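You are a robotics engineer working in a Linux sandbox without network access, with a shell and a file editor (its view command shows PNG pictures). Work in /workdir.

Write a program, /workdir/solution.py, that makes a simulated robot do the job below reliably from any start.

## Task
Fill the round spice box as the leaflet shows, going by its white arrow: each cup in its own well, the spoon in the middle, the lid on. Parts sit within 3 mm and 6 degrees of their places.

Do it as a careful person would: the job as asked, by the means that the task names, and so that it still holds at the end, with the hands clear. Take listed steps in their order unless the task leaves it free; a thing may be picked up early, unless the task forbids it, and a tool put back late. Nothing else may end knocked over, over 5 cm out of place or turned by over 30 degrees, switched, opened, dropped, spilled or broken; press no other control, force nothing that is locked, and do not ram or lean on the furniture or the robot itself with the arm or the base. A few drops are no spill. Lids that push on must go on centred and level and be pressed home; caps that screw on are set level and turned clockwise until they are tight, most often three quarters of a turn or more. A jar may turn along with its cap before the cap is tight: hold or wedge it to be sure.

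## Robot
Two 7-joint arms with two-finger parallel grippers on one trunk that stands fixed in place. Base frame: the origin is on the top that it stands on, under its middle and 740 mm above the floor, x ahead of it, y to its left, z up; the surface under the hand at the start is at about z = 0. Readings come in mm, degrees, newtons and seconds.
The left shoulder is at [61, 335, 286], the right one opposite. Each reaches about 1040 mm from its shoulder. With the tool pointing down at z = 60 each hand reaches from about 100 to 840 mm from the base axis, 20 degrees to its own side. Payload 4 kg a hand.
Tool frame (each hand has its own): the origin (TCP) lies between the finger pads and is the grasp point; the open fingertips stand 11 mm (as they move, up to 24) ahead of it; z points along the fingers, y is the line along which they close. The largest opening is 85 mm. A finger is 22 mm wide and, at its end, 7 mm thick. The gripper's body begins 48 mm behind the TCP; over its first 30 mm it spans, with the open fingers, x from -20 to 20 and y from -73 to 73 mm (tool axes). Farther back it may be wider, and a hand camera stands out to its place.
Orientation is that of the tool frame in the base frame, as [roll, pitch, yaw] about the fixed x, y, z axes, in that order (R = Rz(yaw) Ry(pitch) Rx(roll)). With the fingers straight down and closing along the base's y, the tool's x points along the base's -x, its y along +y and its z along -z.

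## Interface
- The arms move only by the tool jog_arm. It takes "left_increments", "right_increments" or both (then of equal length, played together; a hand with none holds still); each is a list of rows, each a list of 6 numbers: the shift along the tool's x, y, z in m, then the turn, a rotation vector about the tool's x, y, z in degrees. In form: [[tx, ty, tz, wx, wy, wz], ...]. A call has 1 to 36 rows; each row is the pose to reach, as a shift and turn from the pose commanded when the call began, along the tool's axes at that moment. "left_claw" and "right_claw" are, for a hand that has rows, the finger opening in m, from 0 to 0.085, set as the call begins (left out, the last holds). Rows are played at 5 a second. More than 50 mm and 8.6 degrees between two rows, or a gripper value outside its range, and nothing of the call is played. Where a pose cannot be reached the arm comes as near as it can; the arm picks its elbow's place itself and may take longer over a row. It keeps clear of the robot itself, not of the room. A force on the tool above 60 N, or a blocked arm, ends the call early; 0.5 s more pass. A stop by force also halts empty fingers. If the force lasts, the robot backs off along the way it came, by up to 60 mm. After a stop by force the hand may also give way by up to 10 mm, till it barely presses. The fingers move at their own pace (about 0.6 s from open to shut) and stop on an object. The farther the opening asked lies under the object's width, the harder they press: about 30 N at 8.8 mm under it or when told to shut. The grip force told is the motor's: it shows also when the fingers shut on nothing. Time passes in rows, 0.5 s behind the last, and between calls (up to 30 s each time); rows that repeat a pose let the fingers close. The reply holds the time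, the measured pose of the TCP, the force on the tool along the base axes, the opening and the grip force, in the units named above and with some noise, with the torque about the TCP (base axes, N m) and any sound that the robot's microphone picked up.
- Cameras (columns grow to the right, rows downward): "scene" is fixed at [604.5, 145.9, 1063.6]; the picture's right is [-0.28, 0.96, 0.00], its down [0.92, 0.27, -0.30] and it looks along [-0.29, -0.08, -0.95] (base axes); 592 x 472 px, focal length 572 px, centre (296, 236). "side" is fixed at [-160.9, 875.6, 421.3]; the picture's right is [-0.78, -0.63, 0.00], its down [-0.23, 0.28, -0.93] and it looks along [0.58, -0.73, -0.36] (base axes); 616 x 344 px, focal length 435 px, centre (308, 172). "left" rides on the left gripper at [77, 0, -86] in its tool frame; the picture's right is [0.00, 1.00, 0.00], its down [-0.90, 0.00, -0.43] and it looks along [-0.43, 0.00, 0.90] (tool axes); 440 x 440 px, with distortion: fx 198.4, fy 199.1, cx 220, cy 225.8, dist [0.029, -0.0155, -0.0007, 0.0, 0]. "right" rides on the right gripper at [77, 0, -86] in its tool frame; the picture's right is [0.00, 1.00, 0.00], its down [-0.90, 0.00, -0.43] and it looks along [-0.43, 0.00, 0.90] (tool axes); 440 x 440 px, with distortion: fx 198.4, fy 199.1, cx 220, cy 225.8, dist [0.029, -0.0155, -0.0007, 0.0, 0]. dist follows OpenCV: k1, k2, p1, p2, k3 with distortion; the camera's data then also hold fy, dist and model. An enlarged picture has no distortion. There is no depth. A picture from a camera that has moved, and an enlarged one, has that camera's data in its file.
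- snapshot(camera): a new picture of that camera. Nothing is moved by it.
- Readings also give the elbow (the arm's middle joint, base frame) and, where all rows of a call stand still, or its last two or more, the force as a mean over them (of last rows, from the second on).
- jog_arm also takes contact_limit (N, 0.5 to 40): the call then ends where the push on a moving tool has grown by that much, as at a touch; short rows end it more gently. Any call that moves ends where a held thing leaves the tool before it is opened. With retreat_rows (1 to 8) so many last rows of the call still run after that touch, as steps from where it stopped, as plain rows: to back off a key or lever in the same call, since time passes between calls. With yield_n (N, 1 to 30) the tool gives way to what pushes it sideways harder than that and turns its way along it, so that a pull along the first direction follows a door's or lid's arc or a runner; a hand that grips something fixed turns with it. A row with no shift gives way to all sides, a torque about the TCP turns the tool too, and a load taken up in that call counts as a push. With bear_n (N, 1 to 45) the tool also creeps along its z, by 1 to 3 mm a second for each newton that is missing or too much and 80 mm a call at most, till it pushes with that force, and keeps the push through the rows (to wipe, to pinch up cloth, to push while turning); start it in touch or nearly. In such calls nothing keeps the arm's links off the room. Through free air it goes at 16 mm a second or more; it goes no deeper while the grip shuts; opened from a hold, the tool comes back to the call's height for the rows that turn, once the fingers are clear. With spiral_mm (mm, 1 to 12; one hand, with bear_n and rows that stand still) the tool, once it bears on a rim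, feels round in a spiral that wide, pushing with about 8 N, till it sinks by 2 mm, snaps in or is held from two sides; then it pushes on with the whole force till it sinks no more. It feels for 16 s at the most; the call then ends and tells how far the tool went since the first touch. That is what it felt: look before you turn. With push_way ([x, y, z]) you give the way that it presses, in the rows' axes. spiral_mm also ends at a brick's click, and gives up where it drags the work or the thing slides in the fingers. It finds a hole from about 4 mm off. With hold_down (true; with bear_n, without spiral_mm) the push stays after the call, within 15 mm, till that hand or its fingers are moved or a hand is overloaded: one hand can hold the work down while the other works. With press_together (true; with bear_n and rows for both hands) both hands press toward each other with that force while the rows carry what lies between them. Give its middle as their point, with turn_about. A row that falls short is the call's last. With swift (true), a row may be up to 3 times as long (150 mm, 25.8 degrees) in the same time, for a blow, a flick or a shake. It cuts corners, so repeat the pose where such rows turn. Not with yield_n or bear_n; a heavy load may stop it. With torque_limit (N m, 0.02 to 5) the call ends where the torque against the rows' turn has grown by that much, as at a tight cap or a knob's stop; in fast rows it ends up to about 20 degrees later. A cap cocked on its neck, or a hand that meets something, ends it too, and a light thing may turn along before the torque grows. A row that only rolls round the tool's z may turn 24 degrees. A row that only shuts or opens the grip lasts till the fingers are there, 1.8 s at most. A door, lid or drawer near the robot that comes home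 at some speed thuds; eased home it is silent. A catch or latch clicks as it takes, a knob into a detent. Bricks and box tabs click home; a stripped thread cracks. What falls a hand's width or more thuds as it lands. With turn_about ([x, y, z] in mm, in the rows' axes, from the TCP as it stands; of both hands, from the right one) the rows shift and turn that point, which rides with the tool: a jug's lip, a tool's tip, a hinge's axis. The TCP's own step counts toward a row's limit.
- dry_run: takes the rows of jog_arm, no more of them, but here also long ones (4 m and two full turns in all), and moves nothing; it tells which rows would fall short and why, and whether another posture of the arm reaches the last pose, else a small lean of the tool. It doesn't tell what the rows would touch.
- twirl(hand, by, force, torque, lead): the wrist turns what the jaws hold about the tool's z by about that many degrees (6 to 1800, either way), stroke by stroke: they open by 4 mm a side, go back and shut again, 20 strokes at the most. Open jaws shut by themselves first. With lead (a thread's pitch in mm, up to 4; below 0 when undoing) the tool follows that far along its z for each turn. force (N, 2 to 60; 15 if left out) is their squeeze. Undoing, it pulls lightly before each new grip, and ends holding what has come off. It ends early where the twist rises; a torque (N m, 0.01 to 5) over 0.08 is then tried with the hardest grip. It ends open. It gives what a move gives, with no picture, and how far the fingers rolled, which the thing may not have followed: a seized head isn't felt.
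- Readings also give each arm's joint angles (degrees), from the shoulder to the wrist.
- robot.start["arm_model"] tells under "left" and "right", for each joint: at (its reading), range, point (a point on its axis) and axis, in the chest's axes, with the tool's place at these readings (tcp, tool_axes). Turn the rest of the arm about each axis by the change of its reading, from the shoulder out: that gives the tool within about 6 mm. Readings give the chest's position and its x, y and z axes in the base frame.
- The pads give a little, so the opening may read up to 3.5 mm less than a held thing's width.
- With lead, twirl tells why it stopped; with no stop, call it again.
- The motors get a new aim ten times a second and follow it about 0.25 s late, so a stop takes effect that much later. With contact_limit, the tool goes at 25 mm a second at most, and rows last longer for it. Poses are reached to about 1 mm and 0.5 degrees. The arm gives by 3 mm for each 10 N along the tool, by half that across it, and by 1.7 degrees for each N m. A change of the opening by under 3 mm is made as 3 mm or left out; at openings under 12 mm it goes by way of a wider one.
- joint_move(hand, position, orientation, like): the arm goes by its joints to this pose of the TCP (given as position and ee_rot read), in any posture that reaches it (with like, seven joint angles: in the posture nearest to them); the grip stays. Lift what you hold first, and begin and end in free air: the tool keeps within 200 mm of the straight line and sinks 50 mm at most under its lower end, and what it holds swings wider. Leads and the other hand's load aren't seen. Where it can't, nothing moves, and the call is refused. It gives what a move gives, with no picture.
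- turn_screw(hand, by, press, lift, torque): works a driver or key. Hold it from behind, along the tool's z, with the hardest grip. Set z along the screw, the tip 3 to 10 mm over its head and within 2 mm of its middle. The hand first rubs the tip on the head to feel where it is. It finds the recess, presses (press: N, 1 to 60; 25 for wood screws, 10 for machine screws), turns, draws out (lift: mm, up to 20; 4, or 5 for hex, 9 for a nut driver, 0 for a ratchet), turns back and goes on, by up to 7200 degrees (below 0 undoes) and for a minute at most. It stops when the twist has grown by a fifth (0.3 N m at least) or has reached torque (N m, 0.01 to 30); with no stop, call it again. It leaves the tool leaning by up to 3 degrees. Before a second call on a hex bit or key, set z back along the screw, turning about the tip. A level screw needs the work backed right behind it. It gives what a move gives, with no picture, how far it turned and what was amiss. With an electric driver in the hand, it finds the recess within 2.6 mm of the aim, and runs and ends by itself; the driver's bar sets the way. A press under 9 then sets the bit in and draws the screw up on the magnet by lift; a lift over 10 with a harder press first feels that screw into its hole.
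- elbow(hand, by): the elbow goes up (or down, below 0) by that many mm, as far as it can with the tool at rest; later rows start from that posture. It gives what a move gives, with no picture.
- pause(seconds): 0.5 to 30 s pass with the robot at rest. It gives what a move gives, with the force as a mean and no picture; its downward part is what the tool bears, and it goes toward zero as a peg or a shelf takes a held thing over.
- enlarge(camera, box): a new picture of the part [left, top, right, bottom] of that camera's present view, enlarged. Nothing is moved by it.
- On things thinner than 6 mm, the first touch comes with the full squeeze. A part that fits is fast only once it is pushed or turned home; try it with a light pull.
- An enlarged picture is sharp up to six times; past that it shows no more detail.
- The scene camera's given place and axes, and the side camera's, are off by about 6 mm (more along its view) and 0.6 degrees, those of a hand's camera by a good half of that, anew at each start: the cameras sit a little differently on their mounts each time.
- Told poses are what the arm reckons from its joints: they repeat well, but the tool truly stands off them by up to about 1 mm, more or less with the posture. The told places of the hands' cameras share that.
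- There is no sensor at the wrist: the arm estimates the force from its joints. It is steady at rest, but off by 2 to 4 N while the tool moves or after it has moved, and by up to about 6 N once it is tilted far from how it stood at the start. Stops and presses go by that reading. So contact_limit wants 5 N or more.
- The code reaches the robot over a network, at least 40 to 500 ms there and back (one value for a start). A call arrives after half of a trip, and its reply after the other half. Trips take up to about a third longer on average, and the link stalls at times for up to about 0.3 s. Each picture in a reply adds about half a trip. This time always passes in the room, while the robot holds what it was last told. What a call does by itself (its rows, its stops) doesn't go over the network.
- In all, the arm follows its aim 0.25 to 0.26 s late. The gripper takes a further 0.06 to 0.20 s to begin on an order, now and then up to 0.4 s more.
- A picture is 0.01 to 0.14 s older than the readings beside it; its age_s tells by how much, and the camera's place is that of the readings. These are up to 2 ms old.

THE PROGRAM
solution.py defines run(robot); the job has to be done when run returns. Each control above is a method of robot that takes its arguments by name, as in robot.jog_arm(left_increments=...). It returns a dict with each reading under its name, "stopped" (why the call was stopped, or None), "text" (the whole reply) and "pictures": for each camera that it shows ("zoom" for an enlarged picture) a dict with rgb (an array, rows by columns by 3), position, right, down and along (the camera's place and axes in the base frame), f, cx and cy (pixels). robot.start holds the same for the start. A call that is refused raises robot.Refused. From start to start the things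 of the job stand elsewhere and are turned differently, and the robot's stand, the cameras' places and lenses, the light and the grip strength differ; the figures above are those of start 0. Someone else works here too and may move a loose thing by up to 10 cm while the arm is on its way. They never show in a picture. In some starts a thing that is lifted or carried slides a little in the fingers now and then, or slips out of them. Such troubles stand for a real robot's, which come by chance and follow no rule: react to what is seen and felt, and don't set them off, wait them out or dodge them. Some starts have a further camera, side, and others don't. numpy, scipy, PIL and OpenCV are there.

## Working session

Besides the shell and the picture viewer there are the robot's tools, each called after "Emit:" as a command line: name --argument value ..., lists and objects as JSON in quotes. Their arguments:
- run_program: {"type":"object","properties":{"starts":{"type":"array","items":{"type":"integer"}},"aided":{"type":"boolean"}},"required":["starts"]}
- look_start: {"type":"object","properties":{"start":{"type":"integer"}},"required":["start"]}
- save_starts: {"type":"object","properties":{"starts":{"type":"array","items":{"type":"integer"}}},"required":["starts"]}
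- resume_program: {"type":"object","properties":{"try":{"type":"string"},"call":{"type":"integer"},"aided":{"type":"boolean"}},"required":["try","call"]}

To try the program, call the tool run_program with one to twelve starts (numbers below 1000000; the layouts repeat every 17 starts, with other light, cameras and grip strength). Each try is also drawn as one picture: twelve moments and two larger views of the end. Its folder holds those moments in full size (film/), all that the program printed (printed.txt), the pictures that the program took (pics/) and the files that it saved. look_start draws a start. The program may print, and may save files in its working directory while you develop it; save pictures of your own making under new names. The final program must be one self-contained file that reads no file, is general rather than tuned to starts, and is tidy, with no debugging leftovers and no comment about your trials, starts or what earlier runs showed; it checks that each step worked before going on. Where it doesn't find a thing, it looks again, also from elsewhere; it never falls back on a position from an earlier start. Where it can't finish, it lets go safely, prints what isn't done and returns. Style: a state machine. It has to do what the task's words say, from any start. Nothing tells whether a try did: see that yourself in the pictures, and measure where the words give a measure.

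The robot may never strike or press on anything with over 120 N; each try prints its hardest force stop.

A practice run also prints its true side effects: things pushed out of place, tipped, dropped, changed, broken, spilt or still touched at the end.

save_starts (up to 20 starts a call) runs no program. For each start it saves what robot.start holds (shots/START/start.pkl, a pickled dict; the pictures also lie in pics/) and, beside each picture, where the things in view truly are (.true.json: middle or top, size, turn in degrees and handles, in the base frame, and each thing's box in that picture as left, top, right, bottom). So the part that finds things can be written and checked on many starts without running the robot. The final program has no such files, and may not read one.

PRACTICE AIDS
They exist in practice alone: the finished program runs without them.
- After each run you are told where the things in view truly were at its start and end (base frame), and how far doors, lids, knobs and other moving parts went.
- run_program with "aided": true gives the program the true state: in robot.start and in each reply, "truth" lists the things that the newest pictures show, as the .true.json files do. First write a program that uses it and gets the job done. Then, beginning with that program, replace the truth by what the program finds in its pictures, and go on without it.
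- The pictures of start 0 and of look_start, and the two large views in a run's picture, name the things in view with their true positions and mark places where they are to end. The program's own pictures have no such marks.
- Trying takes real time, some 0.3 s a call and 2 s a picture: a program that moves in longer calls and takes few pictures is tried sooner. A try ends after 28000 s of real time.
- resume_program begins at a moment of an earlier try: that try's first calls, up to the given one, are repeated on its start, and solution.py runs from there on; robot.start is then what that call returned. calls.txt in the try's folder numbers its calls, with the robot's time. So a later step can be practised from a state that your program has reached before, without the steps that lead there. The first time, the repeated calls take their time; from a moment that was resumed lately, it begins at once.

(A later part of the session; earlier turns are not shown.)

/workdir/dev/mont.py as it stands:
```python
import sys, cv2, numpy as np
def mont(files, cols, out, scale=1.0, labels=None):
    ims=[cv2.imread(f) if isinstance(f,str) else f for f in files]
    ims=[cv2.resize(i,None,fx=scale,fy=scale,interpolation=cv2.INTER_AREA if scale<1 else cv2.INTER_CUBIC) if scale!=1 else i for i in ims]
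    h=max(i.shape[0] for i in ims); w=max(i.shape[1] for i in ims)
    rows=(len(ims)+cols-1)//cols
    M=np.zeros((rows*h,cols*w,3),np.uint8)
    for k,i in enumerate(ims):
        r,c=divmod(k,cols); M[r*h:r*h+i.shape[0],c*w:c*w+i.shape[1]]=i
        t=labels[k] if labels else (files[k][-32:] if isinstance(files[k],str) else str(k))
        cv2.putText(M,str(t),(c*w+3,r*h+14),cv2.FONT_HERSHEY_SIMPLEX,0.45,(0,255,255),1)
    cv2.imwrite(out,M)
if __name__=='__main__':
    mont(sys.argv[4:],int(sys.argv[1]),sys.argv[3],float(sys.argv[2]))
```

View /workdir/dev/m1.png

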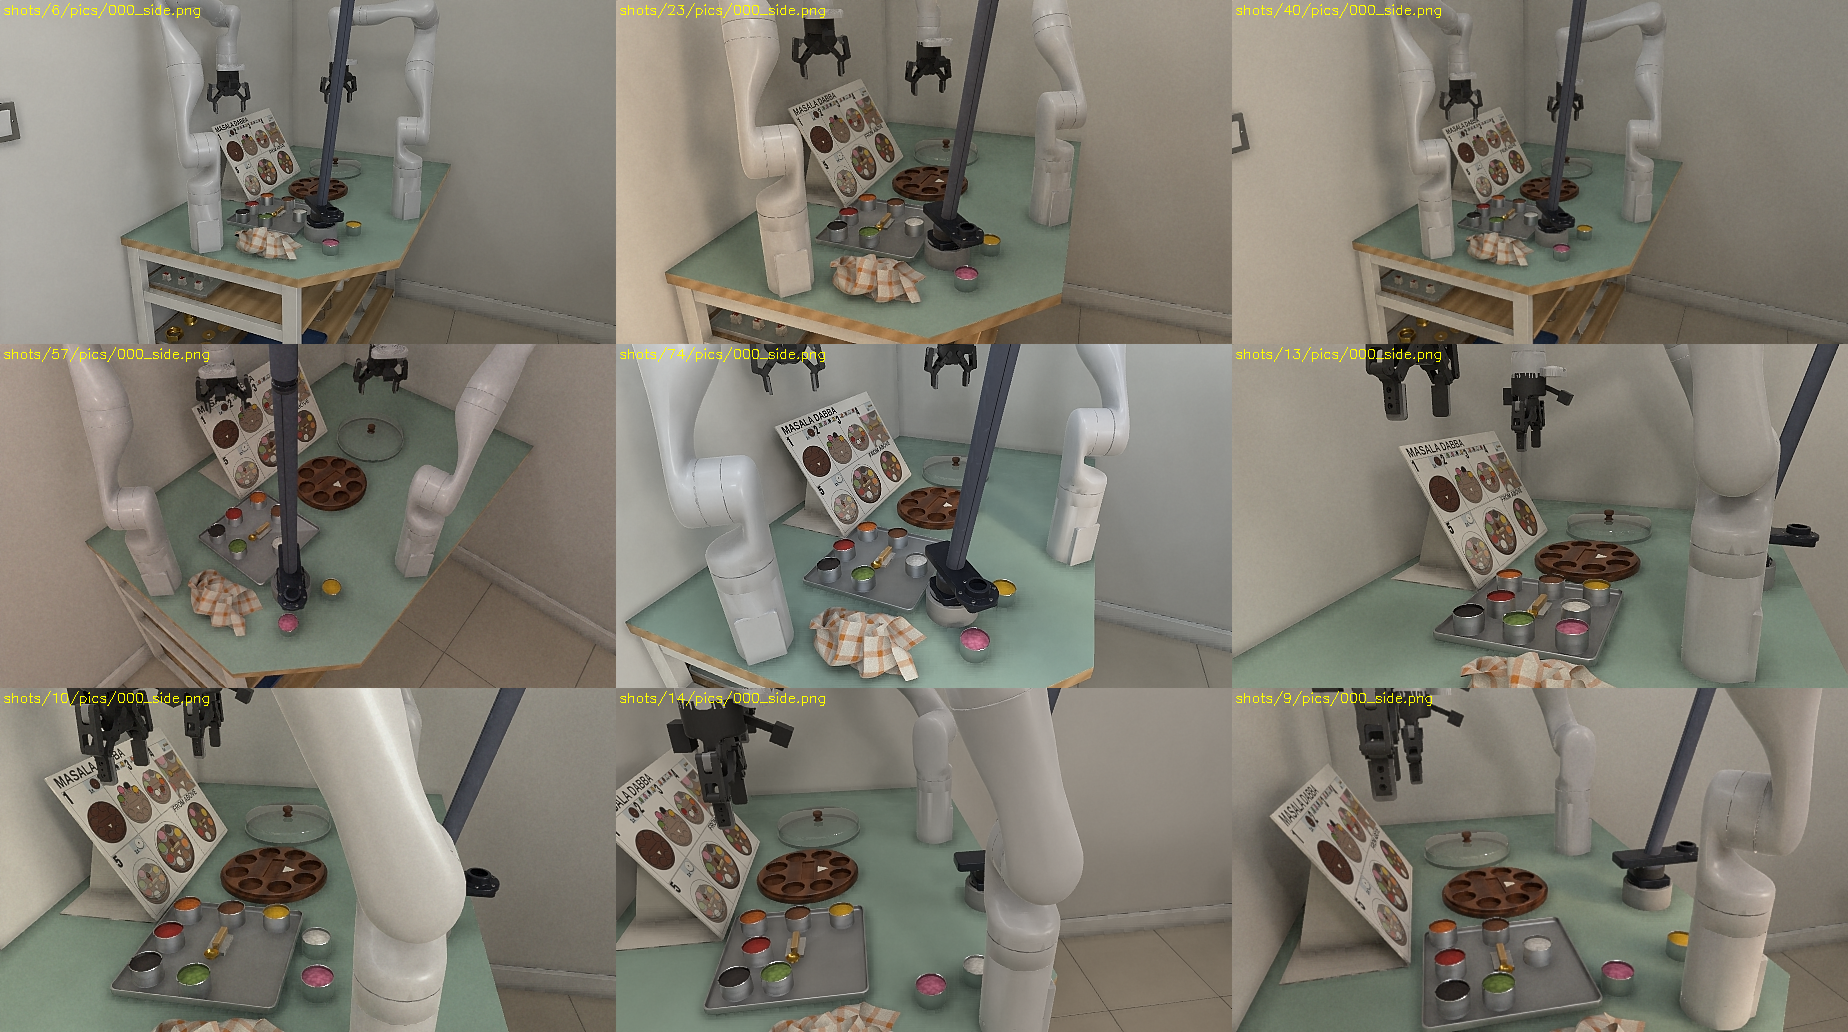

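```bash
cd /workdir; cat > dev/kin.py <<'E'
import numpy as np
from scipy.spatial.transform import Rotation as Rot
def rodr(a, t):
    K=np.array([[0,-a[2],a[1]],[a[2],0,-a[0]],[-a[1],a[0],0]])
    return np.eye(3)+np.sin(t)*K+(1-np.cos(t))*K@K
class Arm:
    def __init__(s,m,chest):
        s.q0=np.radians(m['at']); s.lim=np.radians(m['range'])
        s.P=np.array(m['point'])+chest; s.A=np.array(m['axis']); s.A/=np.linalg.norm(s.A,axis=1)[:,None]
        s.tcp=np.array(m['tcp'])+chest; s.R=Rot.from_matrix(np.array(m['tool_axes']).T).as_matrix()
    def fk(s,q):
        R=np.eye(3); t=np.zeros(3); P=[];A=[]
        for i in range(7):
            P.append(R@s.P[i]+t); A.append(R@s.A[i])
            Ri=rodr(s.A[i],q[i]-s.q0[i]); t=t+R@(s.P[i]-Ri@s.P[i]); R=R@Ri
        return R@s.tcp+t,R@s.R,np.array(P),np.array(A)
    def jac(s,q):
        p,R,P,A=s.fk(q)
        return p,R,np.vstack([np.cross(A,p-P).T/1000,A.T])
    def step(s,q,p1,R1,it=20):
        q=q.copy()
        for _ in range(it):
            p,R,J=s.jac(q)
            e=np.r_[(p1-p)/1000,Rot.from_matrix(R1@R.T).as_rotvec()]
            if np.abs(e).max()<1e-5: break
            q+=J.T@np.linalg.solve(J@J.T+1e-6*np.eye(6),e)
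        return q
    def swivel(s,q):
        _,_,P,_=s.fk(q); S,E,W=P[1],P[3],P[5]
        n=(W-S)/np.linalg.norm(W-S); u=np.array([0,0,1.])-n[2]*n; u/=np.linalg.norm(u); v=np.cross(n,u)
        return np.degrees(np.arctan2((E-S)@v,(E-S)@u))
E
cat > solution.py <<'E'
import numpy as np, pickle, time
from scipy.spatial.transform import Rotation as Rot

def pose(r, h):
    return np.array(r[h+'_position'], float), Rot.from_euler('xyz', r[h+'_ee_rot'], degrees=True)

def rows_to(p0, R0, p1, R1, step=30.):
    dp = R0.inv().apply(p1-p0); dr = (R0.inv()*R1).as_rotvec(degrees=True)
    n = int(max(1, np.ceil(np.linalg.norm(dp)/step), np.ceil(np.linalg.norm(dr)/8)))
    return [list(np.r_[dp/1000*min(k, n)/n, dr*min(k, n)/n]) for k in range(1, n+3)]

def proj(c, p):
    d = np.array(p, float)-c['position']
    z = d@c['along']
    return np.array([c['cx']+c['f']*(d@c['right'])/z, c['cy']+c['f']*(d@c['down'])/z]), z

def run(robot):
    r = robot.start
    log = [('start', None, r)]
    T = {t['name']: t for t in r['truth']}
    def go(h, p, R, **k):
        nonlocal r
        p0, R0 = pose(r, h)
        rows = rows_to(p0, R0, np.array(p, float), R)
        r = robot.jog_arm(**{h+'_increments': rows}, **k)
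        log.append(('jog', (h, rows, np.array(p, float), R.as_matrix()), r))
        print(h, np.round(p), r[h+'_position'], r[h+'_ee_rot'], r[h+'_joint angles'], r['stopped'])
    def zoom(cam, p, rad):
        s = robot.snapshot(camera=cam); c = s['pictures'][cam]
        log.append(('snap', cam, s))
        u, z = proj(c, p); s = c['f']*rad/z
        b = [int(np.clip(v, 0, 440)) for v in (u[0]-s, u[1]-s, u[0]+s, u[1]+s)]
        zz = robot.enlarge(camera=cam, box=b)
        log.append(('zoom', (cam, b), zz))
    def O(yaw, tilt=0):
        return Rot.from_euler('z', yaw, degrees=True)*Rot.from_euler('y', -tilt, degrees=True)*Rot.from_euler('xyz', [180, 0, 180], degrees=True)
    B = np.array(T['spice box']['centre'])
    go('right', [380, -330, 300], O(0))
    for yaw, tilt, d in [(0, 0, 190), (-60, 0, 150), (-120, 0, 190), (-180, 0, 150), (-90, -20, 170), (-45, 15, 130)]:
        R = O(yaw, tilt)
        go('left', B+R.apply([0, 0, -d]), R)
        zoom('left', B, 135)
    for k in range(3):
        go('left', [470, 304, 120], O(0))
        go('left', B+[0, 0, 110], O(-90))
        go('left', [330, 222, 120], O(60))
        go('left', B+[0, 0, 110], O(-40))
    r = robot.pause(seconds=3); log.append(('pause', None, r)); print(r['left_position'], r['left_joint angles'])
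    r = robot.elbow(hand='left', by=60); log.append(('elbow', None, r)); print(r['text'])
    go('left', [400, 400, 300], O(0))
    for w in (0.06, 0.048, 0.02, 0.0):
        go('left', [400, 400, 300], O(0), left_claw=w)
        log.append(('snap', 'left', robot.snapshot(camera='left')))
        print(r['left_width'])
    sd = robot.start['pictures']['side']
    pickle.dump(log, open('log.pkl', 'wb'))
E
```

```text
(no output)
```

Emit:
run_program --starts '[3]' --aided true

```text
start 3: the program ran to its end; ended at 64 s after 42 calls; force stops 0; side effects: none; picture: runs/006_start3/film.png
truly, at the start (base frame, mm): spice box middle [356.0, -60.0, 10.0], turned -90.0 degrees; turmeric cup middle [294.0, 140.0, 20.0], turned -114.0 degrees; clove cup middle [470.0, 304.0, 20.0], turned -90.0 degrees; rose petal cup middle [171.0, 363.0, 16.0], turned 0.0 degrees; cardamom cup middle [356.0, 310.0, 20.0], turned 161.0 degrees; chilli cup middle [442.0, 238.0, 20.0], turned 76.0 degrees; rock sugar cup middle [306.0, 222.0, 20.0], turned -90.0 degrees; cinnamon cup middle [388.0, 140.0, 20.0], turned -90.0 degrees; dried peel cup middle [470.0, 140.0, 20.0], turned -90.0 degrees; spice spoon middle [388.0, 222.0, 18.0], turned -90.0 degrees; clear lid middle [390.0, -309.0, 31.0], turned -92.0 degrees; spice box leaflet middle [634.0, -24.0, 133.0], turned -90.0 degrees; cup tray middle [388.0, 222.0, 7.0], turned -90.0 degrees; napkin middle [315.0, 443.0, 20.0], its own corners [[324.0, 457.0, 1.0], [218.0, 387.0, 3.0], [215.0, 483.0, 8.0], [319.0, 418.0, 54.0]], 19% lying open
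truly, at the end (base frame, mm): spice box middle [356.0, -60.0, 10.0], turned -90.0 degrees; turmeric cup middle [294.0, 140.0, 20.0], turned -114.0 degrees; clove cup middle [470.0, 304.0, 20.0], turned -90.0 degrees; rose petal cup middle [171.0, 363.0, 16.0], turned 0.0 degrees; cardamom cup middle [356.0, 310.0, 20.0], turned 161.0 degrees; chilli cup middle [442.0, 238.0, 20.0], turned 76.0 degrees; rock sugar cup middle [306.0, 222.0, 20.0], turned -90.0 degrees; cinnamon cup middle [388.0, 140.0, 20.0], turned -90.0 degrees; dried peel cup middle [470.0, 140.0, 20.0], turned -90.0 degrees; spice spoon middle [388.0, 222.0, 18.0], turned -90.0 degrees; clear lid middle [390.0, -309.0, 31.0], turned -92.0 degrees; napkin middle [315.0, 443.0, 20.0], its own corners [[324.0, 457.0, 1.0], [218.0, 387.0, 3.0], [215.0, 483.0, 8.0], [319.0, 418.0, 54.0]], 19% lying open; cup tray middle [388.0, 222.0, 7.0], turned -90.0 degrees; spice box leaflet middle [634.0, -24.0, 133.0], turned -90.0 degrees
9.9] [146.3, -33.5, 107.3, 132.0, 46.3, 47.2, 48.7] None
left [356. -60. 120.] [345.9, 48.9, 120.5] [-179.8, 0.0, 178.4] [175.4, -61.4, 92.4, 112.6, 64.0, 77.2, 77.1] None
left [470 304 120] [469.4, 304.6, 119.8] [-179.8, 0.1, -179.9] [135.5, -67.6, 87.0, 110.9, 68.0, 84.6, 114.0] None
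left [356. -60. 120.] [388.7, 40.2, 119.4] [180.0, -0.3, 115.2] [175.7, -63.7, 93.8, 105.2, 65.2, 80.3, 147.0] None
left [330 222 120] [330.3, 222.7, 118.6] [-179.6, 0.0, -120.2] [145.5, -35.3, 105.4, 132.2, 48.4, 48.2, 46.7] None
left [356. -60. 120.] [347.5, 47.2, 120.7] [-179.5, -0.2, 178.3] [175.4, -59.6, 94.4, 112.2, 62.6, 74.9, 79.0] None
left [470 304 120] [470.1, 304.5, 120.5] [-179.9, 0.3, -180.0] [135.3, -65.6, 88.9, 110.9, 66.9, 82.3, 115.0] None
left [356. -60. 120.] [389.0, 40.5, 119.9] [-180.0, 0.2, 114.9] [175.3, -63.7, 93.5, 105.6, 65.4, 79.9, 147.2] None
left [330 222 120] [329.5, 222.3, 120.1] [179.9, 0.2, -119.9] [145.9, -35.5, 105.0, 131.8, 48.0, 49.3, 46.2] None
left [356. -60. 120.] [348.0, 47.5, 121.2] [-179.5, 0.1, 178.8] [175.2, -62.5, 91.1, 112.5, 64.9, 78.4, 76.2] None
[348.1, 47.9, 121.3] [175.2, -62.4, 91.2, 112.5, 64.9, 78.4, 76.1]
clock: 54.3
left_position: [348.1, 47.9, 121.3]
left_ee_rot: [-179.5, 0.2, 178.9]
left_wrist_force: [-0.4, 0.7, 0.2]
left_moment: [-0.21, -0.18, 0.08]
left_width: 85.2
left_gripper_force: 0.1
left_joint angles: [175.2, -60.0, 93.6, 112.5, 63.3, 75.6, 77.6]
left_elbow: [420.9, 348.1, 502.2]
left hand out of reach, approached as far as the arm can: row 1
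right_position: [379.9, -330.0, 299.9]
right_ee_rot: [-180.0, 0.0, -180.0]
right_wrist_force: [0.8, 0.6, -0.8]
right_moment: [0.04, 0.21, 0.02]
right_width: 85.2
right_gripper_force: 0.0
right_joint angles: [-43.1, 5.6, -46.5, 103.9, 4.3, 72.2, 175.4]
right_elbow: [81.9, -361.0, 704.9]
chest position: [-0.1, -0.1, 285.8]
chest axes: [[1.0, 0.0, 0.0], [0.0, 1.0, 0.0], [0.0, 0.0, 1.0]]
left [400 400 300] [400.3, 399.7, 300.9] [179.8, -0.1, -179.9] [113.5, -53.3, 65.1, 102.3, 48.0, 101.8, 131.2] None
left [400 400 300] [400.2, 399.7, 299.9] [179.8, -0.1, -179.9] [113.5, -53.3, 65.2, 102.5, 48.1, 101.7, 131.1] None
60.5
left [400 400 300] [399.9, 400.7, 299.9] [-179.6, 0.3, 179.7] [112.9, -53.8, 64.5, 102.7, 48.1, 101.6, 131.6] None
48.4
left [400 400 300] [399.4, 399.7, 299.8] [179.8, -0.1, 179.7] [113.5, -53.4, 65.0, 102.5, 48.0, 101.8, 131.4] None
20.4
left [400 400 300] [399.9, 399.8, 300.3] [179.8, -0.1, -179.7] [113.5, -53.2, 65.2, 102.4, 48.0, 101.7, 131.1] None
0.0
```

```bash
cd /workdir; ls runs/006_start3; cat > dev/ik1.py <<'E'
import sys,pickle,numpy as np
sys.path.insert(0,'dev')
from kin import *
from scipy.spatial.transform import Slerp
np.set_printoptions(precision=1,suppress=True,linewidth=200)
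log=pickle.load(open(sys.argv[1],'rb'))
st=log[0][2]
arms={h:Arm(st['arm_model'][h],np.array(st['chest position'])) for h in ('left','right')}
prev=st
for kind,a,r in log[1:]:
    if kind=='jog':
        h=a[0]; A=arms[h]
        q=np.radians(prev[h+'_joint angles']); q1=np.radians(r[h+'_joint angles'])
        p0,R0,_,_=A.fk(q); p1,R1,P,_=A.fk(q1)
        s0=A.swivel(q)
        sl=Slerp([0,1],Rot.from_matrix([R0,R1]))
        for t in np.linspace(0,1,40)[1:]:
            q=A.step(q,p0+(p1-p0)*t,sl(t).as_matrix())
        print(h,a[2],'fkerr',p1-r[h+'_position'],'sw %.0f -> %.0f pred %.0f'%(s0,A.swivel(q1),A.swivel(q)),np.degrees(q1),np.degrees(q), r[h+'_elbow'])
    if kind in('jog','pause','elbow'): prev=r
E
python3 dev/ik1.py runs/006_start3/log.pkl | head -16
```

```text
calls.txt
film
film.png
log.pkl
pics
printed.txt
solution.py
right [ 380. -330.  300.] fkerr [ 0.2 -0.   0.1] sw 16 -> 6 pred 3 [-43.2   5.7 -46.6 103.9   4.3  72.2 175.4] [-28.4   4.2 -30.1 104.3   2.2  72.1 177.7] [82.1, -360.9, 705.0]
left [356. -60. 200.] fkerr [-0.2  0.3 -0.1] sw -48 -> -62 pred -42 [175.3 -49.2  89.2  96.   49.4  86.3  89.3] [176.8 -37.1 105.5  96.   36.8  75.5 101.7] [373.8, 344.0, 565.9]
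left [356. -60. 160.] fkerr [0.2 0.1 0. ] sw -62 -> -60 pred -62 [175.4 -48.   90.8  95.7  48.3  85.2  91.5] [175.5 -49.4  89.1  95.7  49.6  86.6  90.2] [368.0, 343.0, 572.1]
left [356. -60. 200.] fkerr [0.3 0.4 0. ] sw -60 -> -59 pred -60 [175.4 -47.8  91.2  95.8  48.4  84.7  93.3] [175.4 -48.3  90.6  95.8  48.9  85.2  92.8] [366.8, 343.1, 573.0]
left [356. -60. 160.] fkerr [ 0.   0.2 -0. ] sw -59 -> -55 pred -61 [175.3 -45.   94.9  96.1  45.5  81.2 100.8] [175.3 -48.9  90.1  96.1  49.3  84.9  97.1] [353.0, 342.1, 588.1]
left [ 356.  -118.1  169.7] fkerr [-0.1 -0.6  0.1] sw -55 -> -55 pred -55 [175.3 -45.2  94.7  95.9  45.7  81.3 101.2] [175.3 -45.1  94.8  95.9  45.6  81.2 101.3] [354.1, 342.0, 586.9]
left [332.2 -36.2 135.6] fkerr [-0.4 -0.4  0.1] sw -55 -> -57 pred -55 [175.3 -46.3  93.2  97.8  47.8  80.5 101. ] [175.3 -45.5  94.2  97.8  47.   79.7 101.8] [359.9, 343.1, 580.9]
left [470. 304. 120.] fkerr [ 0.5 -0.2  0. ] sw -57 -> -64 pred -64 [135.4 -59.1  95.7 110.8  62.4  74.7 119. ] [135.4 -58.8  96.  110.8  62.2  74.3 119.2] [323.8, 572.8, 507.0]
left [356. -60. 120.] fkerr [-0.4  0.2 -0.2] sw -64 -> -68 pred -71 [175.5 -62.6  95.  105.4  64.4  78.7 147.9] [175.4 -64.5  92.8 105.4  65.9  81.  146.7] [430.0, 346.9, 484.7]
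left [330. 222. 120.] fkerr [-0.4  0.5  0.1] sw -68 -> -35 pred -35 [146.3 -33.5 107.3 132.   46.3  47.2  48.7] [146.4 -33.4 107.5 132.   46.1  47.1  48.9] [256.9, 444.9, 639.9]
left [356. -60. 120.] fkerr [-0.2 -0.2 -0.1] sw -35 -> -68 pred -53 [175.4 -61.4  92.4 112.6  64.   77.2  77.1] [176.6 -51.1 103.9 112.6  56.   65.4  84.9] [426.0, 347.8, 493.1]
left [470. 304. 120.] fkerr [-0.1 -0.4  0.1] sw -68 -> -76 pred -77 [135.5 -67.6  87.  110.9  68.   84.6 114. ] [135.6 -68.1  86.5 110.9  68.3  85.2 113.7] [344.0, 593.0, 451.9]
left [356. -60. 120.] fkerr [ 0.1 -0.1  0.2] sw -76 -> -69 pred -80 [175.7 -63.7  93.8 105.2  65.2  80.3 147. ] [176.  -70.6  86.2 105.2  70.2  88.8 143.2] [434.2, 345.9, 478.0]
left [330. 222. 120.] fkerr [ 0.2 -0.3  0.2] sw -69 -> -38 pred -38 [145.5 -35.3 105.4 132.2  48.4  48.2  46.7] [145.4 -35.5 105.2 132.2  48.6  48.4  46.5] [264.0, 454.0, 633.1]
left [356. -60. 120.] fkerr [-0.3 -0.2  0.2] sw -38 -> -65 pred -55 [175.4 -59.6  94.4 112.2  62.6  74.9  79. ] [176.3 -52.4 102.4 112.2  57.   66.7  84.5] [419.9, 346.9, 503.9]
left [470. 304. 120.] fkerr [-0.1  0.3  0.1] sw -65 -> -74 pred -74 [135.3 -65.6  88.9 110.9  66.9  82.3 115. ] [135.3 -65.8  88.7 110.9  67.   82.6 114.9] [339.0, 589.0, 464.9]
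```

```bash
cd /workdir; cat > dev/vis.py <<'E'
import numpy as np, cv2, json, pickle
class Cam:
    def __init__(s,d,rgb=None):
        s.rgb=d['rgb'] if rgb is None else rgb
        s.p=np.array(d['position'],float); R=np.array([d['right'],d['down'],d['along']],float).T
        u,_,v=np.linalg.svd(R); s.R=u@v
        s.f=np.array([d['f'],d.get('fy',d['f'])]); s.c=np.array([d['cx'],d['cy']]); s.k=np.array(d.get('dist',np.zeros(5)),float)
    def proj(s,P):
        d=(np.asarray(P,float)-s.p)@s.R; x=d[...,0]/d[...,2]; y=d[...,1]/d[...,2]; r=x*x+y*y; k=s.k
        g=1+r*(k[0]+r*(k[1]+r*k[4]))
        return np.stack([x*g+2*k[2]*x*y+k[3]*(r+2*x*x),y*g+k[2]*(r+2*y*y)+2*k[3]*x*y],-1)*s.f+s.c
    def ray(s,u):
        u=np.asarray(u,float); K=np.array([[s.f[0],0,s.c[0]],[0,s.f[1],s.c[1]],[0,0,1]])
        x=cv2.undistortPoints(u.reshape(-1,1,2),K,s.k).reshape(u.shape)
        return np.concatenate([x,np.ones(u.shape[:-1]+(1,))],-1)@s.R.T
    def back(s,u,z):
        d=s.ray(u); return s.p+d*((z-s.p[2])/d[...,2:])
    def rect(s,x0,x1,y0,y1,z,res):
        X,Y=np.meshgrid(np.arange(x1,x0,-res),np.arange(y1,y0,-res),indexing='ij')
        u=(s.proj(np.stack([X,Y,X*0+z],-1))-0.5).astype(np.float32)
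        return cv2.remap(s.rgb,u[...,0],u[...,1],cv2.INTER_CUBIC)
def load(path):
    return Cam(json.load(open(path[:-4]+'.json')),cv2.imread(path)[...,::-1].copy())
def start(s): return pickle.load(open(f'shots/{s}/start.pkl','rb'))
def truth(s):
    T={}
    for c in ('scene','left','right','side'):
        try:
            for t in json.load(open(f'shots/{s}/pics/000_{c}.true.json'))['things']: T.setdefault(t['name'],t)
        except FileNotFoundError: pass
    return T
E
python3 - <<'E'
import sys; sys.path.insert(0,'dev')
from vis import *; from kin import *; from mont import mont
import os
np.set_printoptions(precision=1,suppress=True,linewidth=200)
for s in sorted(map(int,os.listdir('shots')))[:24]:
    d=start(s); print(s,np.round(d['left_joint angles']).astype(int),np.round(d['right_joint angles']).astype(int),d['left_elbow'],d['right_elbow'])
d=start(0)
np.set_printoptions(precision=2)
for h in ('left','right'):
    A=Arm(d['arm_model'][h],np.array(d['chest position'])); p,R,P,Ax=A.fk(np.zeros(7)); print(p,R.ravel()); print(np.c_[P,Ax].ravel())
ims=[]
for s in (11,40,10):
    c=Cam(start(s)['pictures']['scene']); im=c.rect(-400,1000,-900,800,0,2.8)[...,::-1].copy()
    for x in range(-400,1001,200): cv2.line(im,(0,int((1000-x)/2.8)),(700,int((1000-x)/2.8)),(0,0,255),1); cv2.putText(im,str(x),(0,int((1000-x)/2.8)),0,0.4,(0,255,255))
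    for y in range(-800,801,200): cv2.line(im,(int((800-y)/2.8),0),(int((800-y)/2.8),700),(0,0,255),1); cv2.putText(im,str(y),(int((800-y)/2.8),490),0,0.4,(0,255,255))
    ims.append(im)
mont(ims,3,'dev/m1.png')
E
```

```text
0 [   6   17   46   87  -12   81 -139] [ 46  20   0  75   0  85 134] [186.0, 324.0, 687.2] [162.1, -232.1, 682.0]
1 [  33   21   70   88  -20   84 -143] [ 48  22   0  75   0  83 133] [196.2, 252.9, 676.9] [169.0, -218.0, 677.0]
2 [-40  26 -69  87  24  84 150] [ 10  25 -30  88  13  71 138] [189.1, 452.0, 667.8] [233.0, -305.0, 668.9]
3 [129 -32  78  96  31  91 128] [  2  22 -36  90  14  72 139] [205.0, 491.1, 647.0] [218.1, -331.0, 676.1]
4 [-48  35 -80 100  35  76 141] [ 12  24 -30  83  12  76 138] [207.1, 512.0, 635.9] [228.0, -301.9, 670.9]
5 [  27   25   55   78  -20   88 -154] [  2  22 -36  89  13  73 140] [224.2, 255.1, 665.8] [215.0, -329.8, 676.9]
6 [ -8  17 -41  88  11  79 146] [-36  32 -75  84  31  87 141] [175.0, 352.0, 690.1] [231.0, -467.1, 645.0]
7 [-38  32 -71  93  31  77 143] [ 35  16  -8  89   2  75 136] [225.0, 470.9, 645.8] [156.0, -270.0, 691.1]
8 [  40   29   64   87  -26   80 -154] [ 20  27 -21  82  10  73 138] [228.1, 203.1, 650.0] [237.0, -272.1, 662.9]
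9 [-38  26 -68  85  23  85 150] [  4  23 -35  90  14  71 139] [192.0, 447.0, 668.0] [223.0, -326.1, 674.1]
10 [ -2  23 -45  84  16  80 136] [ -5  20 -40  94  14  71 142] [221.9, 342.9, 673.9] [200.0, -349.0, 682.0]
11 [ -16   28   26   84  -12   72 -138] [ 46  23   0  86   0  71 134] [247.9, 389.0, 657.2] [175.9, -218.0, 673.9]
12 [  23   26   41   90  -17   71 -160] [ 18  23 -22  78   8  80 141] [233.2, 262.8, 663.9] [216.0, -286.2, 674.0]
13 [   9   10   38   92   -6   81 -151] [ 29  29 -13  79   7  73 138] [133.0, 325.0, 699.9] [242.1, -234.9, 653.0]
14 [ -1  19 -36  90  11  75 144] [-32  34 -74  83  33  87 139] [192.1, 339.9, 684.9] [249.9, -461.1, 637.9]
15 [  21   22   38   83  -14   79 -163] [ 19  27 -22  84  10  71 138] [214.1, 279.0, 674.2] [238.1, -276.0, 663.1]
16 [  35   28   68   87  -26   82 -146] [ 28  13 -15  88   3  79 138] [229.9, 220.1, 655.1] [145.0, -291.9, 696.0]
17 [  48   13   76  101  -13   76 -149] [ 42  19  -3  85   1  77 135] [135.9, 261.1, 693.9] [164.0, -243.9, 685.0]
18 [  33   22   70   90  -21   82 -143] [ 44  23  -3  88   1  69 133] [203.9, 247.1, 672.8] [181.0, -220.2, 674.1]
19 [  38   25   66   86  -22   84 -152] [ 11  35 -31  65  18  84 141] [207.0, 225.2, 665.9] [298.1, -290.1, 631.1]
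20 [-45  29 -89 100  30  81 131] [ 21  23 -18  73   7  86 142] [191.9, 478.9, 657.0] [212.0, -277.8, 675.0]
21 [  11   31   37   76  -18   79 -154] [ 20  27 -21  85  10  70 138] [275.0, 294.0, 646.0] [239.0, -272.1, 662.1]
22 [-37  35 -69  88  33  79 145] [ 23  12 -19  86   4  83 137] [244.3, 481.0, 632.9] [140.9, -301.0, 698.0]
23 [  3  19 -34  80  10  84 143] [-15  32 -51  85  25  75 142] [191.0, 330.0, 686.0] [268.9, -394.9, 645.1]
[  59.7   328.65 1330.34] [-1. -0. -0.  0. -1. -0. -0. -0.  1.]
[  59.9   330.1   157.5     0.      0.     -1.     59.92  335.43  285.8    -0.      1.      0.     59.88  341.85  496.2    -0.     -0.      1.     59.93  335.46  706.56    0.      1.     -0.
   59.88  329.08  914.94   -0.      0.      1.     59.87  328.96 1020.84   -0.      1.      0.     59.81  328.71 1188.34   -0.     -0.      1.  ]
[  59.86 -328.53 1330.5 ] [-1. -0.  0.  0. -1.  0.  0.  0.  1.]
[  59.9  -329.9   157.5     0.      0.      1.     59.95 -335.28  285.8     0.      1.      0.     59.88 -341.64  496.18    0.     -0.     -1.     59.84 -335.27  706.58    0.      1.      0.
   59.84 -328.9   915.05   -0.     -0.     -1.     59.9  -328.67 1021.      0.      1.     -0.     59.9  -328.57 1188.4    -0.     -0.     -1.  ]
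```

View /workdir/dev/m1.png

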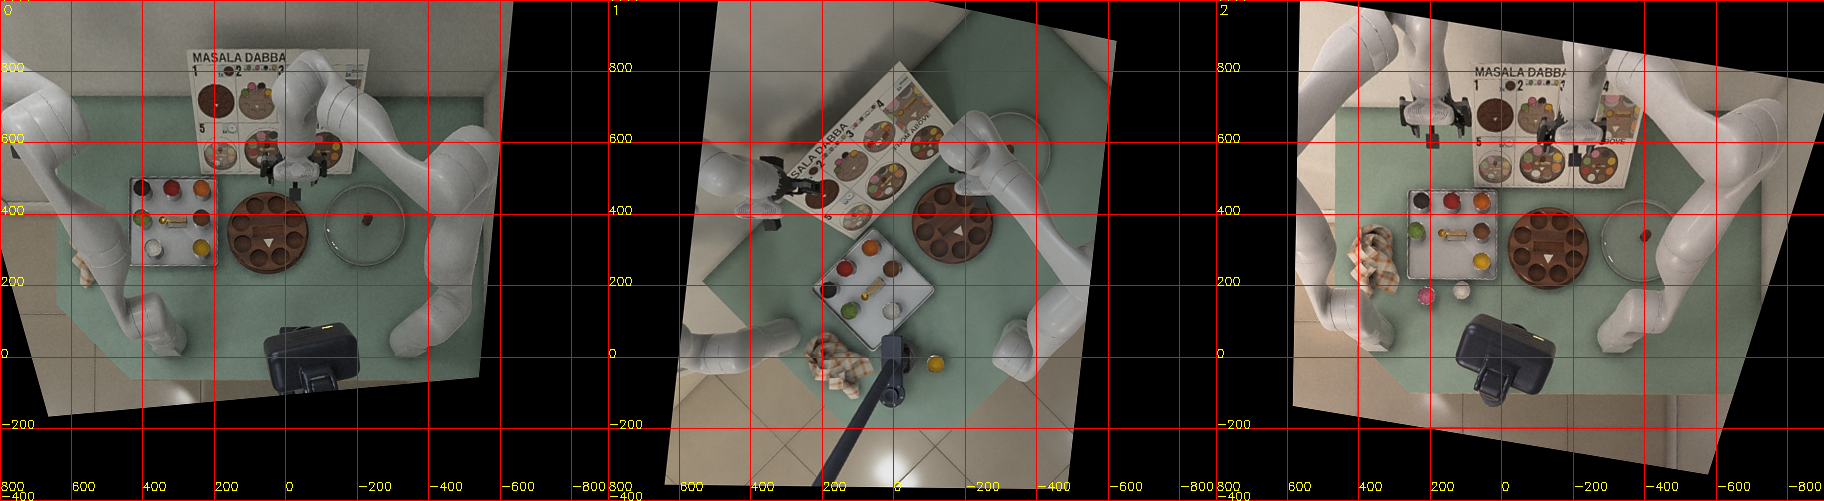

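```bash
cd /workdir; mkdir -p src; cat > src/10_kin.py <<'E'
# ---------------------------------------------------------------- geometry

UP = np.array([0.0, 0.0, 1.0])


def turn(axis, angle):
    """Rotation matrices about one axis, for an angle or an array of angles in degrees."""
    x, y, z = axis
    cross = np.array([[0, -z, y], [z, 0, -x], [-y, x, 0]], float)
    angle = np.radians(np.asarray(angle, float))[..., None, None]
    return np.eye(3) + np.sin(angle) * cross + (1 - np.cos(angle)) * (cross @ cross)


def turn_z(angle):
    return turn((0, 0, 1), angle)


def turn_y(angle):
    return turn((0, 1, 0), angle)


def apply(rotation, vector):
    return np.einsum("...ij,...j->...i", rotation, vector)


def transposed(rotation):
    return np.swapaxes(rotation, -1, -2)


def length(vector):
    return np.linalg.norm(vector, axis=-1)


def wrapped(angle, period=360.0):
    return (angle + period / 2) % period - period / 2


def heading(angle):
    """Level unit vectors at these angles from the base's x."""
    angle = np.radians(angle)
    return np.stack([np.cos(angle), np.sin(angle), np.zeros_like(angle)], -1)


def bearing(vector):
    return np.degrees(np.arctan2(vector[..., 1], vector[..., 0]))


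def at_height(point, z):
    point = np.array(point, float)
    point[..., 2] = z
    return point


def tool_axes(yaw, lean=0.0):
    """Tool pointing down with its camera on the side `yaw`; a lean swings the camera over the TCP."""
    return turn_z(yaw) @ turn_y(-np.asarray(lean, float)) @ np.diag([1.0, -1.0, -1.0])


class Arm:
    """Kinematics of one arm, for whole arrays of postures (degrees) at once."""

    def __init__(self, model, chest, chest_axes):
        frame = np.array(chest_axes, float).T
        self.limits = np.array(model["range"], float)
        self.zero = np.array(model["at"], float)
        self.points = np.array(model["point"]) @ frame.T + chest
        self.axes = np.array(model["axis"]) @ frame.T
        self.axes /= length(self.axes)[:, None]
        self.tcp = frame @ model["tcp"] + chest
        self.tool = Rotation.from_matrix(frame @ np.array(model["tool_axes"]).T).as_matrix()
        self.tcp, self.tool, self.points, self.axes = self.forward(np.zeros(7))
        self.zero = np.zeros(7)
        self.signs = np.sign(self.axes[np.arange(7), [2, 1, 2, 1, 2, 1, 2]])
        self.base = at_height(self.points[0], 0.0)

    def forward(self, joints):
        """TCP, tool axes, and each joint's point and axis."""
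        rotation = np.broadcast_to(np.eye(3), joints.shape[:-1] + (3, 3))
        shift = np.zeros(joints.shape[:-1] + (3,))
        points, axes = [], []
        for i in range(7):
            points.append(rotation @ self.points[i] + shift)
            axes.append(rotation @ self.axes[i])
            rotation = rotation @ turn(self.axes[i], joints[..., i] - self.zero[i])
            shift = points[-1] - rotation @ self.points[i]
        return rotation @ self.tcp + shift, rotation @ self.tool, np.stack(points, -2), np.stack(axes, -2)

    def follow(self, joints, tcp, tool, rounds=2):
        """The posture reached by the least joint motion toward a nearby pose, and how far it misses."""
        for done in range(rounds + 1):
            now, now_tool, points, axes = self.forward(joints)
            twist = np.cross(transposed(now_tool), transposed(tool)).sum(-2) / 2
            error = np.concatenate([(tcp - now) / 1000, twist], -1)
            if done == rounds:
                return joints, 1000 * length(error[..., :3]) + 200 * length(now_tool - tool).max(-1)
            moves = np.concatenate([np.cross(axes, now[..., None, :] - points) / 1000, axes], -1)
            weights = np.linalg.solve(transposed(moves) @ moves + 1e-4 * np.eye(6), error[..., None])
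            joints = joints + np.degrees(np.clip((moves @ weights)[..., 0], -0.5, 0.5))

    def posture(self, tcp, tool, swivel, flip):
        """Joint angles for a pose, with the elbow swung `swivel` from upright and the wrist bent to the side `flip`."""
        shoulder, elbow, wrist = self.points[[1, 3, 5], 2]
        upper, fore, hand = elbow - shoulder, wrist - elbow, self.tcp[2] - wrist
        span = tcp - hand * tool[..., 2] - at_height(self.base, shoulder)
        reach = length(span)[..., None]
        along = span / reach
        raised = UP - along[..., 2:] * along
        raised /= length(raised)[..., None] + 1e-9
        swivel = np.radians(swivel)[..., None]
        outward = np.cos(swivel) * raised + np.sin(swivel) * np.cross(along, raised)
        cosine = np.clip((upper ** 2 + reach ** 2 - fore ** 2) / (2 * upper * reach), -1, 1)
        first = cosine * along + np.sqrt(1 - cosine ** 2) * outward
        back = wrapped(bearing(first) - bearing(span))
        leans_back = np.abs(back) > 110
        q1 = wrapped(bearing(first) + 180 * leans_back)
        q2 = np.degrees(np.arccos(first[..., 2])) * np.where(leans_back, -1, 1)
        frame = turn_z(q1) @ turn_y(q2)
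        second = apply(transposed(frame), span - upper * first)
        q3, q4 = bearing(second), np.degrees(np.arccos(np.clip(second[..., 2] / length(second), -1, 1)))
        rest = transposed(frame @ turn_z(q3) @ turn_y(q4)) @ tool @ self.tool.T
        q5, q6 = bearing(rest[..., 2] * np.asarray(flip)[..., None]), flip * np.degrees(np.arccos(np.clip(rest[..., 2, 2], -1, 1)))
        q7 = bearing((transposed(turn_z(q5) @ turn_y(q6)) @ rest)[..., 0])
        return self.follow(np.stack([q1, q2, q3, q4, q5, q6, q7], -1) * self.signs, tcp, tool, rounds=3)

    def slack(self, joints):
        """Degrees left to the nearest joint limit."""
        return np.minimum(joints - self.limits[:, 0], self.limits[:, 1] - joints).min(-1)
E
cat > dev/exp1.py <<'E'
def pose(r, h):
    return np.array(r[h+'_position'], float), Rotation.from_euler('xyz', r[h+'_ee_rot'], degrees=True)

def rows_to(p0, R0, p1, R1, step=30.):
    dp = R0.inv().apply(p1-p0); dr = (R0.inv()*R1).as_rotvec(degrees=True)
    n = int(max(1, np.ceil(np.linalg.norm(dp)/step), np.ceil(np.linalg.norm(dr)/8)))
    return [list(np.r_[dp/1000*min(k, n)/n, dr*min(k, n)/n]) for k in range(1, n+3)]

def proj(c, p):
    d = np.array(p, float)-c['position']
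    z = d@c['along']
    return np.array([c['cx']+c['f']*(d@c['right'])/z, c['cy']+c['f']*(d@c['down'])/z]), z

def run(robot):
    import pickle
    r = robot.start
    np.set_printoptions(precision=1, suppress=True, linewidth=200)
    log = [('start', None, r)]
    T = {t['name']: t for t in r['truth']}
    arms = {h: Arm(r['arm_model'][h], np.array(r['chest position']), r['chest axes']) for h in ('left', 'right')}
    def go(h, p, R, **k):
        nonlocal r
        p0, R0 = pose(r, h); R = Rotation.from_matrix(R)
        rows = rows_to(p0, R0, np.array(p, float), R)
        r = robot.jog_arm(**{h+'_increments': rows}, **k)
        log.append(('jog', (h, rows, np.array(p, float), R.as_matrix()), r))
        print('jog', np.round(p), r[h+'_position'], r[h+'_ee_rot'], r[h+'_joint angles'], r['stopped'], r['clock'])
    def jm(h, p, R, sw=0., flip=1):
        nonlocal r
        q, miss = arms[h].posture(np.array(p, float), R, np.array(sw), np.array(flip))
        try:
            r = robot.joint_move(hand=h, position=list(map(float, p)), orientation=Rotation.from_matrix(R).as_euler('xyz', degrees=True).tolist(), like=q.tolist())
        except robot.Refused as e:
            print('refused', q, e); return
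        log.append(('jm', (h, q, np.array(p, float), R), r))
        print('jm', np.round(p), q, miss.round(1), r[h+'_position'], r[h+'_ee_rot'], r[h+'_joint angles'], r['stopped'], r['clock'])
        r = robot.pause(seconds=0.5); print('   ', r[h+'_position'], r[h+'_ee_rot'])
    def zoom(cam, p, rad):
        if cam in ('left', 'right'):
            s = robot.snapshot(camera=cam); c = s['pictures'][cam]
            log.append(('snap', cam, s))
        else: c = robot.start['pictures'][cam]
        u, z = proj(c, p); s = c['f']*rad/z; H, W = c['rgb'].shape[:2]
        b = [int(np.clip(v, 0, m)) for v, m in zip((u[0]-s, u[1]-s, u[0]+s, u[1]+s), (W, H, W, H))]
        zz = robot.enlarge(camera=cam, box=b)
        log.append(('zoom', (cam, b, r), zz))
    B = np.array(T['spice box']['centre'])
    jm('right', [330, -330, 380], tool_axes(90))
    zoom('side', [-20, 0, 70], 110); zoom('scene', [-20, 0, 70], 110)
    sd = robot.start['pictures']['side']; az = bearing(sd['position']-np.array([350, 250, 200]))
    for yaw, w in ((az+180, 0.085), (az+180, 0.048), (az+180, 0.012), (az-90, 0.048)):
        jm('left', [350, 250, 120], tool_axes(yaw)); go('left', [350, 250, 120], tool_axes(yaw), left_claw=w); go('left', [350, 250, 120], tool_axes(yaw))
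        zoom('side', [350, 250, 200], 120)
    go('left', [350, 250, 200], tool_axes(az-90), left_claw=0.085)
    for yaw, lean, d in [(160, 0, 170), (90, 0, 150), (0, 0, 170), (-90, 0, 150), (-60, 25, 130), (45, 15, 130)]:
        R = tool_axes(yaw, lean)
        jm('left', B-R[:, 2]*d, R)
        zoom('left', B, 140)
    pickle.dump(log, open('log.pkl', 'wb'))
E
(echo "import numpy as np"; echo "from scipy.spatial.transform import Rotation"; cat src/10_kin.py dev/exp1.py) > solution.py
```

```text
(no output)
```

Emit:
run_program --starts '[9]' --aided true

```text
start 9: the program ran to its end; ended at 88 s after 49 calls; force stops 0; side effects: none; picture: runs/007_start9/film.png
truly, at the start (base frame, mm): spice box middle [303.0, -107.0, 10.0], turned -86.0 degrees; turmeric cup middle [36.0, 199.0, 16.0], turned 86.0 degrees; clove cup middle [416.0, 248.0, 20.0], turned -91.0 degrees; rose petal cup middle [175.0, 254.0, 16.0], turned -133.0 degrees; cardamom cup middle [352.0, 246.0, 20.0], turned 3.0 degrees; chilli cup middle [414.0, 166.0, 20.0], turned -91.0 degrees; rock sugar cup middle [274.0, 160.0, 20.0], turned 146.0 degrees; cinnamon cup middle [331.0, 85.0, 20.0], turned -91.0 degrees; dried peel cup middle [421.0, 67.0, 20.0], turned -162.0 degrees; spice spoon middle [332.0, 167.0, 18.0], turned -91.0 degrees; clear lid middle [338.0, -368.0, 31.0], turned -90.0 degrees; spice box leaflet middle [575.0, -84.0, 133.0], turned -90.0 degrees; cup tray middle [332.0, 167.0, 7.0], turned -91.0 degrees; napkin middle [265.0, 393.0, 20.0], its own corners [[274.0, 407.0, 1.0], [168.0, 337.0, 3.0], [165.0, 433.0, 8.0], [269.0, 368.0, 54.0]], 19% lying open
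truly, at the end (base frame, mm): spice box middle [303.0, -107.0, 10.0], turned -86.0 degrees; turmeric cup middle [36.0, 199.0, 16.0], turned 86.0 degrees; clove cup middle [416.0, 248.0, 20.0], turned -91.0 degrees; rose petal cup middle [175.0, 254.0, 16.0], turned -133.0 degrees; cardamom cup middle [352.0, 246.0, 20.0], turned 3.0 degrees; chilli cup middle [414.0, 166.0, 20.0], turned -91.0 degrees; rock sugar cup middle [274.0, 160.0, 20.0], turned 146.0 degrees; cinnamon cup middle [331.0, 85.0, 20.0], turned -91.0 degrees; dried peel cup middle [421.0, 67.0, 20.0], turned -162.0 degrees; spice spoon middle [332.0, 167.0, 18.0], turned -91.0 degrees; clear lid middle [338.0, -368.0, 31.0], turned -90.0 degrees; spice box leaflet middle [575.0, -84.0, 133.0], turned -90.0 degrees; cup tray middle [332.0, 167.0, 7.0], turned -91.0 degrees
.4]
jog [350 250 120] [349.7, 251.0, 119.8] [-179.9, 0.0, -97.9] [13.6, 16.9, -1.8, 128.7, 0.8, 34.4, 82.0] None 16.3
jog [350 250 120] [350.3, 249.6, 120.1] [179.8, 0.0, -97.6] [13.9, 17.1, -1.7, 128.2, 0.9, 34.9, 81.4] None 17.6
jm [350 250 120] [ 15.2  16.9   0.  128.5  -0.   34.6  82.5] 0.0 [350.2, 249.6, 120.1] [179.8, 0.0, -97.6] [13.9, 17.1, -1.7, 128.2, 0.9, 34.9, 81.4] None 18.6
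    [350.2, 249.6, 120.1] [179.8, 0.0, -97.6]
jog [350 250 120] [349.6, 250.4, 119.8] [-179.7, -0.1, -97.6] [13.7, 16.8, -1.7, 128.8, 0.8, 34.1, 81.6] None 21.0
jog [350 250 120] [350.0, 250.0, 120.0] [179.8, 0.0, -97.6] [13.7, 17.1, -1.7, 128.2, 0.9, 34.9, 81.5] None 22.3
jm [350 250 120] [ 15.2  16.9   0.  128.5  -0.   34.6  -7.5] 0.0 [350.2, 250.0, 119.7] [179.9, 0.0, -7.8] [15.0, 17.0, 0.1, 128.5, -0.2, 34.5, -7.0] None 27.8
    [350.2, 250.0, 119.6] [179.9, 0.0, -7.8]
jog [350 250 120] [350.4, 250.2, 120.6] [179.9, 0.0, -7.8] [15.0, 16.9, 0.1, 128.4, -0.2, 34.7, -7.0] None 30.2
jog [350 250 120] [348.8, 249.5, 119.4] [-179.6, -0.1, -7.3] [16.1, 16.9, 0.5, 128.7, 0.4, 34.3, -8.7] None 31.5
jog [350 250 200] [350.9, 250.4, 200.3] [179.9, 0.1, -7.8] [15.0, 7.4, 0.2, 120.6, -0.2, 52.2, -6.9] None 33.5
jm [ 303. -107.  180.] [ 60.8  32.3  -0.   86.6  -0.   61.1 139.2] 0.0 [302.8, -106.9, 180.2] [179.8, 0.0, 160.1] [61.6, 32.3, 1.2, 86.5, -0.5, 61.3, 139.5] None 41.6
    [303.0, -106.8, 180.4] [179.8, 0.0, 160.2]
jm [ 303. -107.  160.] [  60.8   33.7   -0.    88.2    0.    58.1 -150.8] 0.0 [303.3, -107.1, 160.1] [-180.0, 0.1, 89.9] [61.7, 33.6, 1.6, 88.4, -1.0, 58.0, -149.8] None 58.6
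    [303.3, -107.1, 160.1] [-180.0, 0.1, 89.9]
jm [ 303. -107.  180.] [ 60.8  32.3  -0.   86.6   0.   61.1 -60.7] 0.0 [303.1, -107.0, 180.5] [179.9, 0.1, -0.1] [60.1, 32.3, -0.9, 86.6, 0.5, 61.1, -61.0] None 65.5
    [303.1, -107.0, 180.4] [179.9, 0.1, -0.1]
jm [ 303. -107.  160.] [60.8 33.7 -0.  88.2  0.  58.1 29.2] 0.0 [303.5, -107.0, 159.9] [-179.9, 0.0, -90.1] [59.8, 33.8, -1.6, 88.2, 1.2, 58.0, 28.3] None 72.4
    [303.5, -107.0, 160.0] [-179.9, 0.0, -90.1]
jm [276. -59. 128.] [ 61.   21.3  -0.3 127.7   5.9   6.   -6.9] 0.0 [275.7, -59.7, 128.1] [-179.8, -24.8, -60.1] [62.9, 21.2, 1.8, 127.6, 0.5, 6.3, -1.8] None 77.5
    [275.7, -59.8, 128.0] [-179.8, -24.8, -60.1]
jm [ 279. -131.  136.] [  72.4   41.1   -0.    81.2   14.6   65.5 -124.4] 0.0 [279.5, -131.2, 135.1] [-179.8, -14.9, 45.1] [73.4, 41.2, 1.9, 81.0, 13.1, 65.3, -123.3] None 85.8
    [279.4, -131.3, 135.3] [-179.8, -14.9, 45.1]
```

```bash
cd /workdir; F=($(ls runs/007_start9/pics/*zoom.png)); python3 dev/mont.py 3 1 dev/m1.png ${F[@]:0:6};  python3 dev/mont.py 3 1 dev/m2.png ${F[@]:6:6}; head -3 runs/007_start9/printed.txt; grep -c . runs/007_start9/calls.txt
```

```text
jm [ 330 -330  380] [-0.1 -6.   0.2 98.7  0.  87.3 90.3] 0.0 [329.5, -330.3, 380.2] [179.8, -0.2, 90.1] [-1.0, -6.2, -0.4, 98.8, -0.2, 87.2, 90.7] None 3.3
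    [329.8, -330.1, 380.1] [179.9, -0.1, 90.2]
jm [350 250 120] [ 15.2  16.9   0.  128.5  -0.   34.6  82.5] 0.0 [350.1, 249.6, 119.6] [-179.9, 0.0, -97.9] [13.8, 17.0, -1.7, 128.6, 0.8, 34.3, 81.8] None 9.2
49
```

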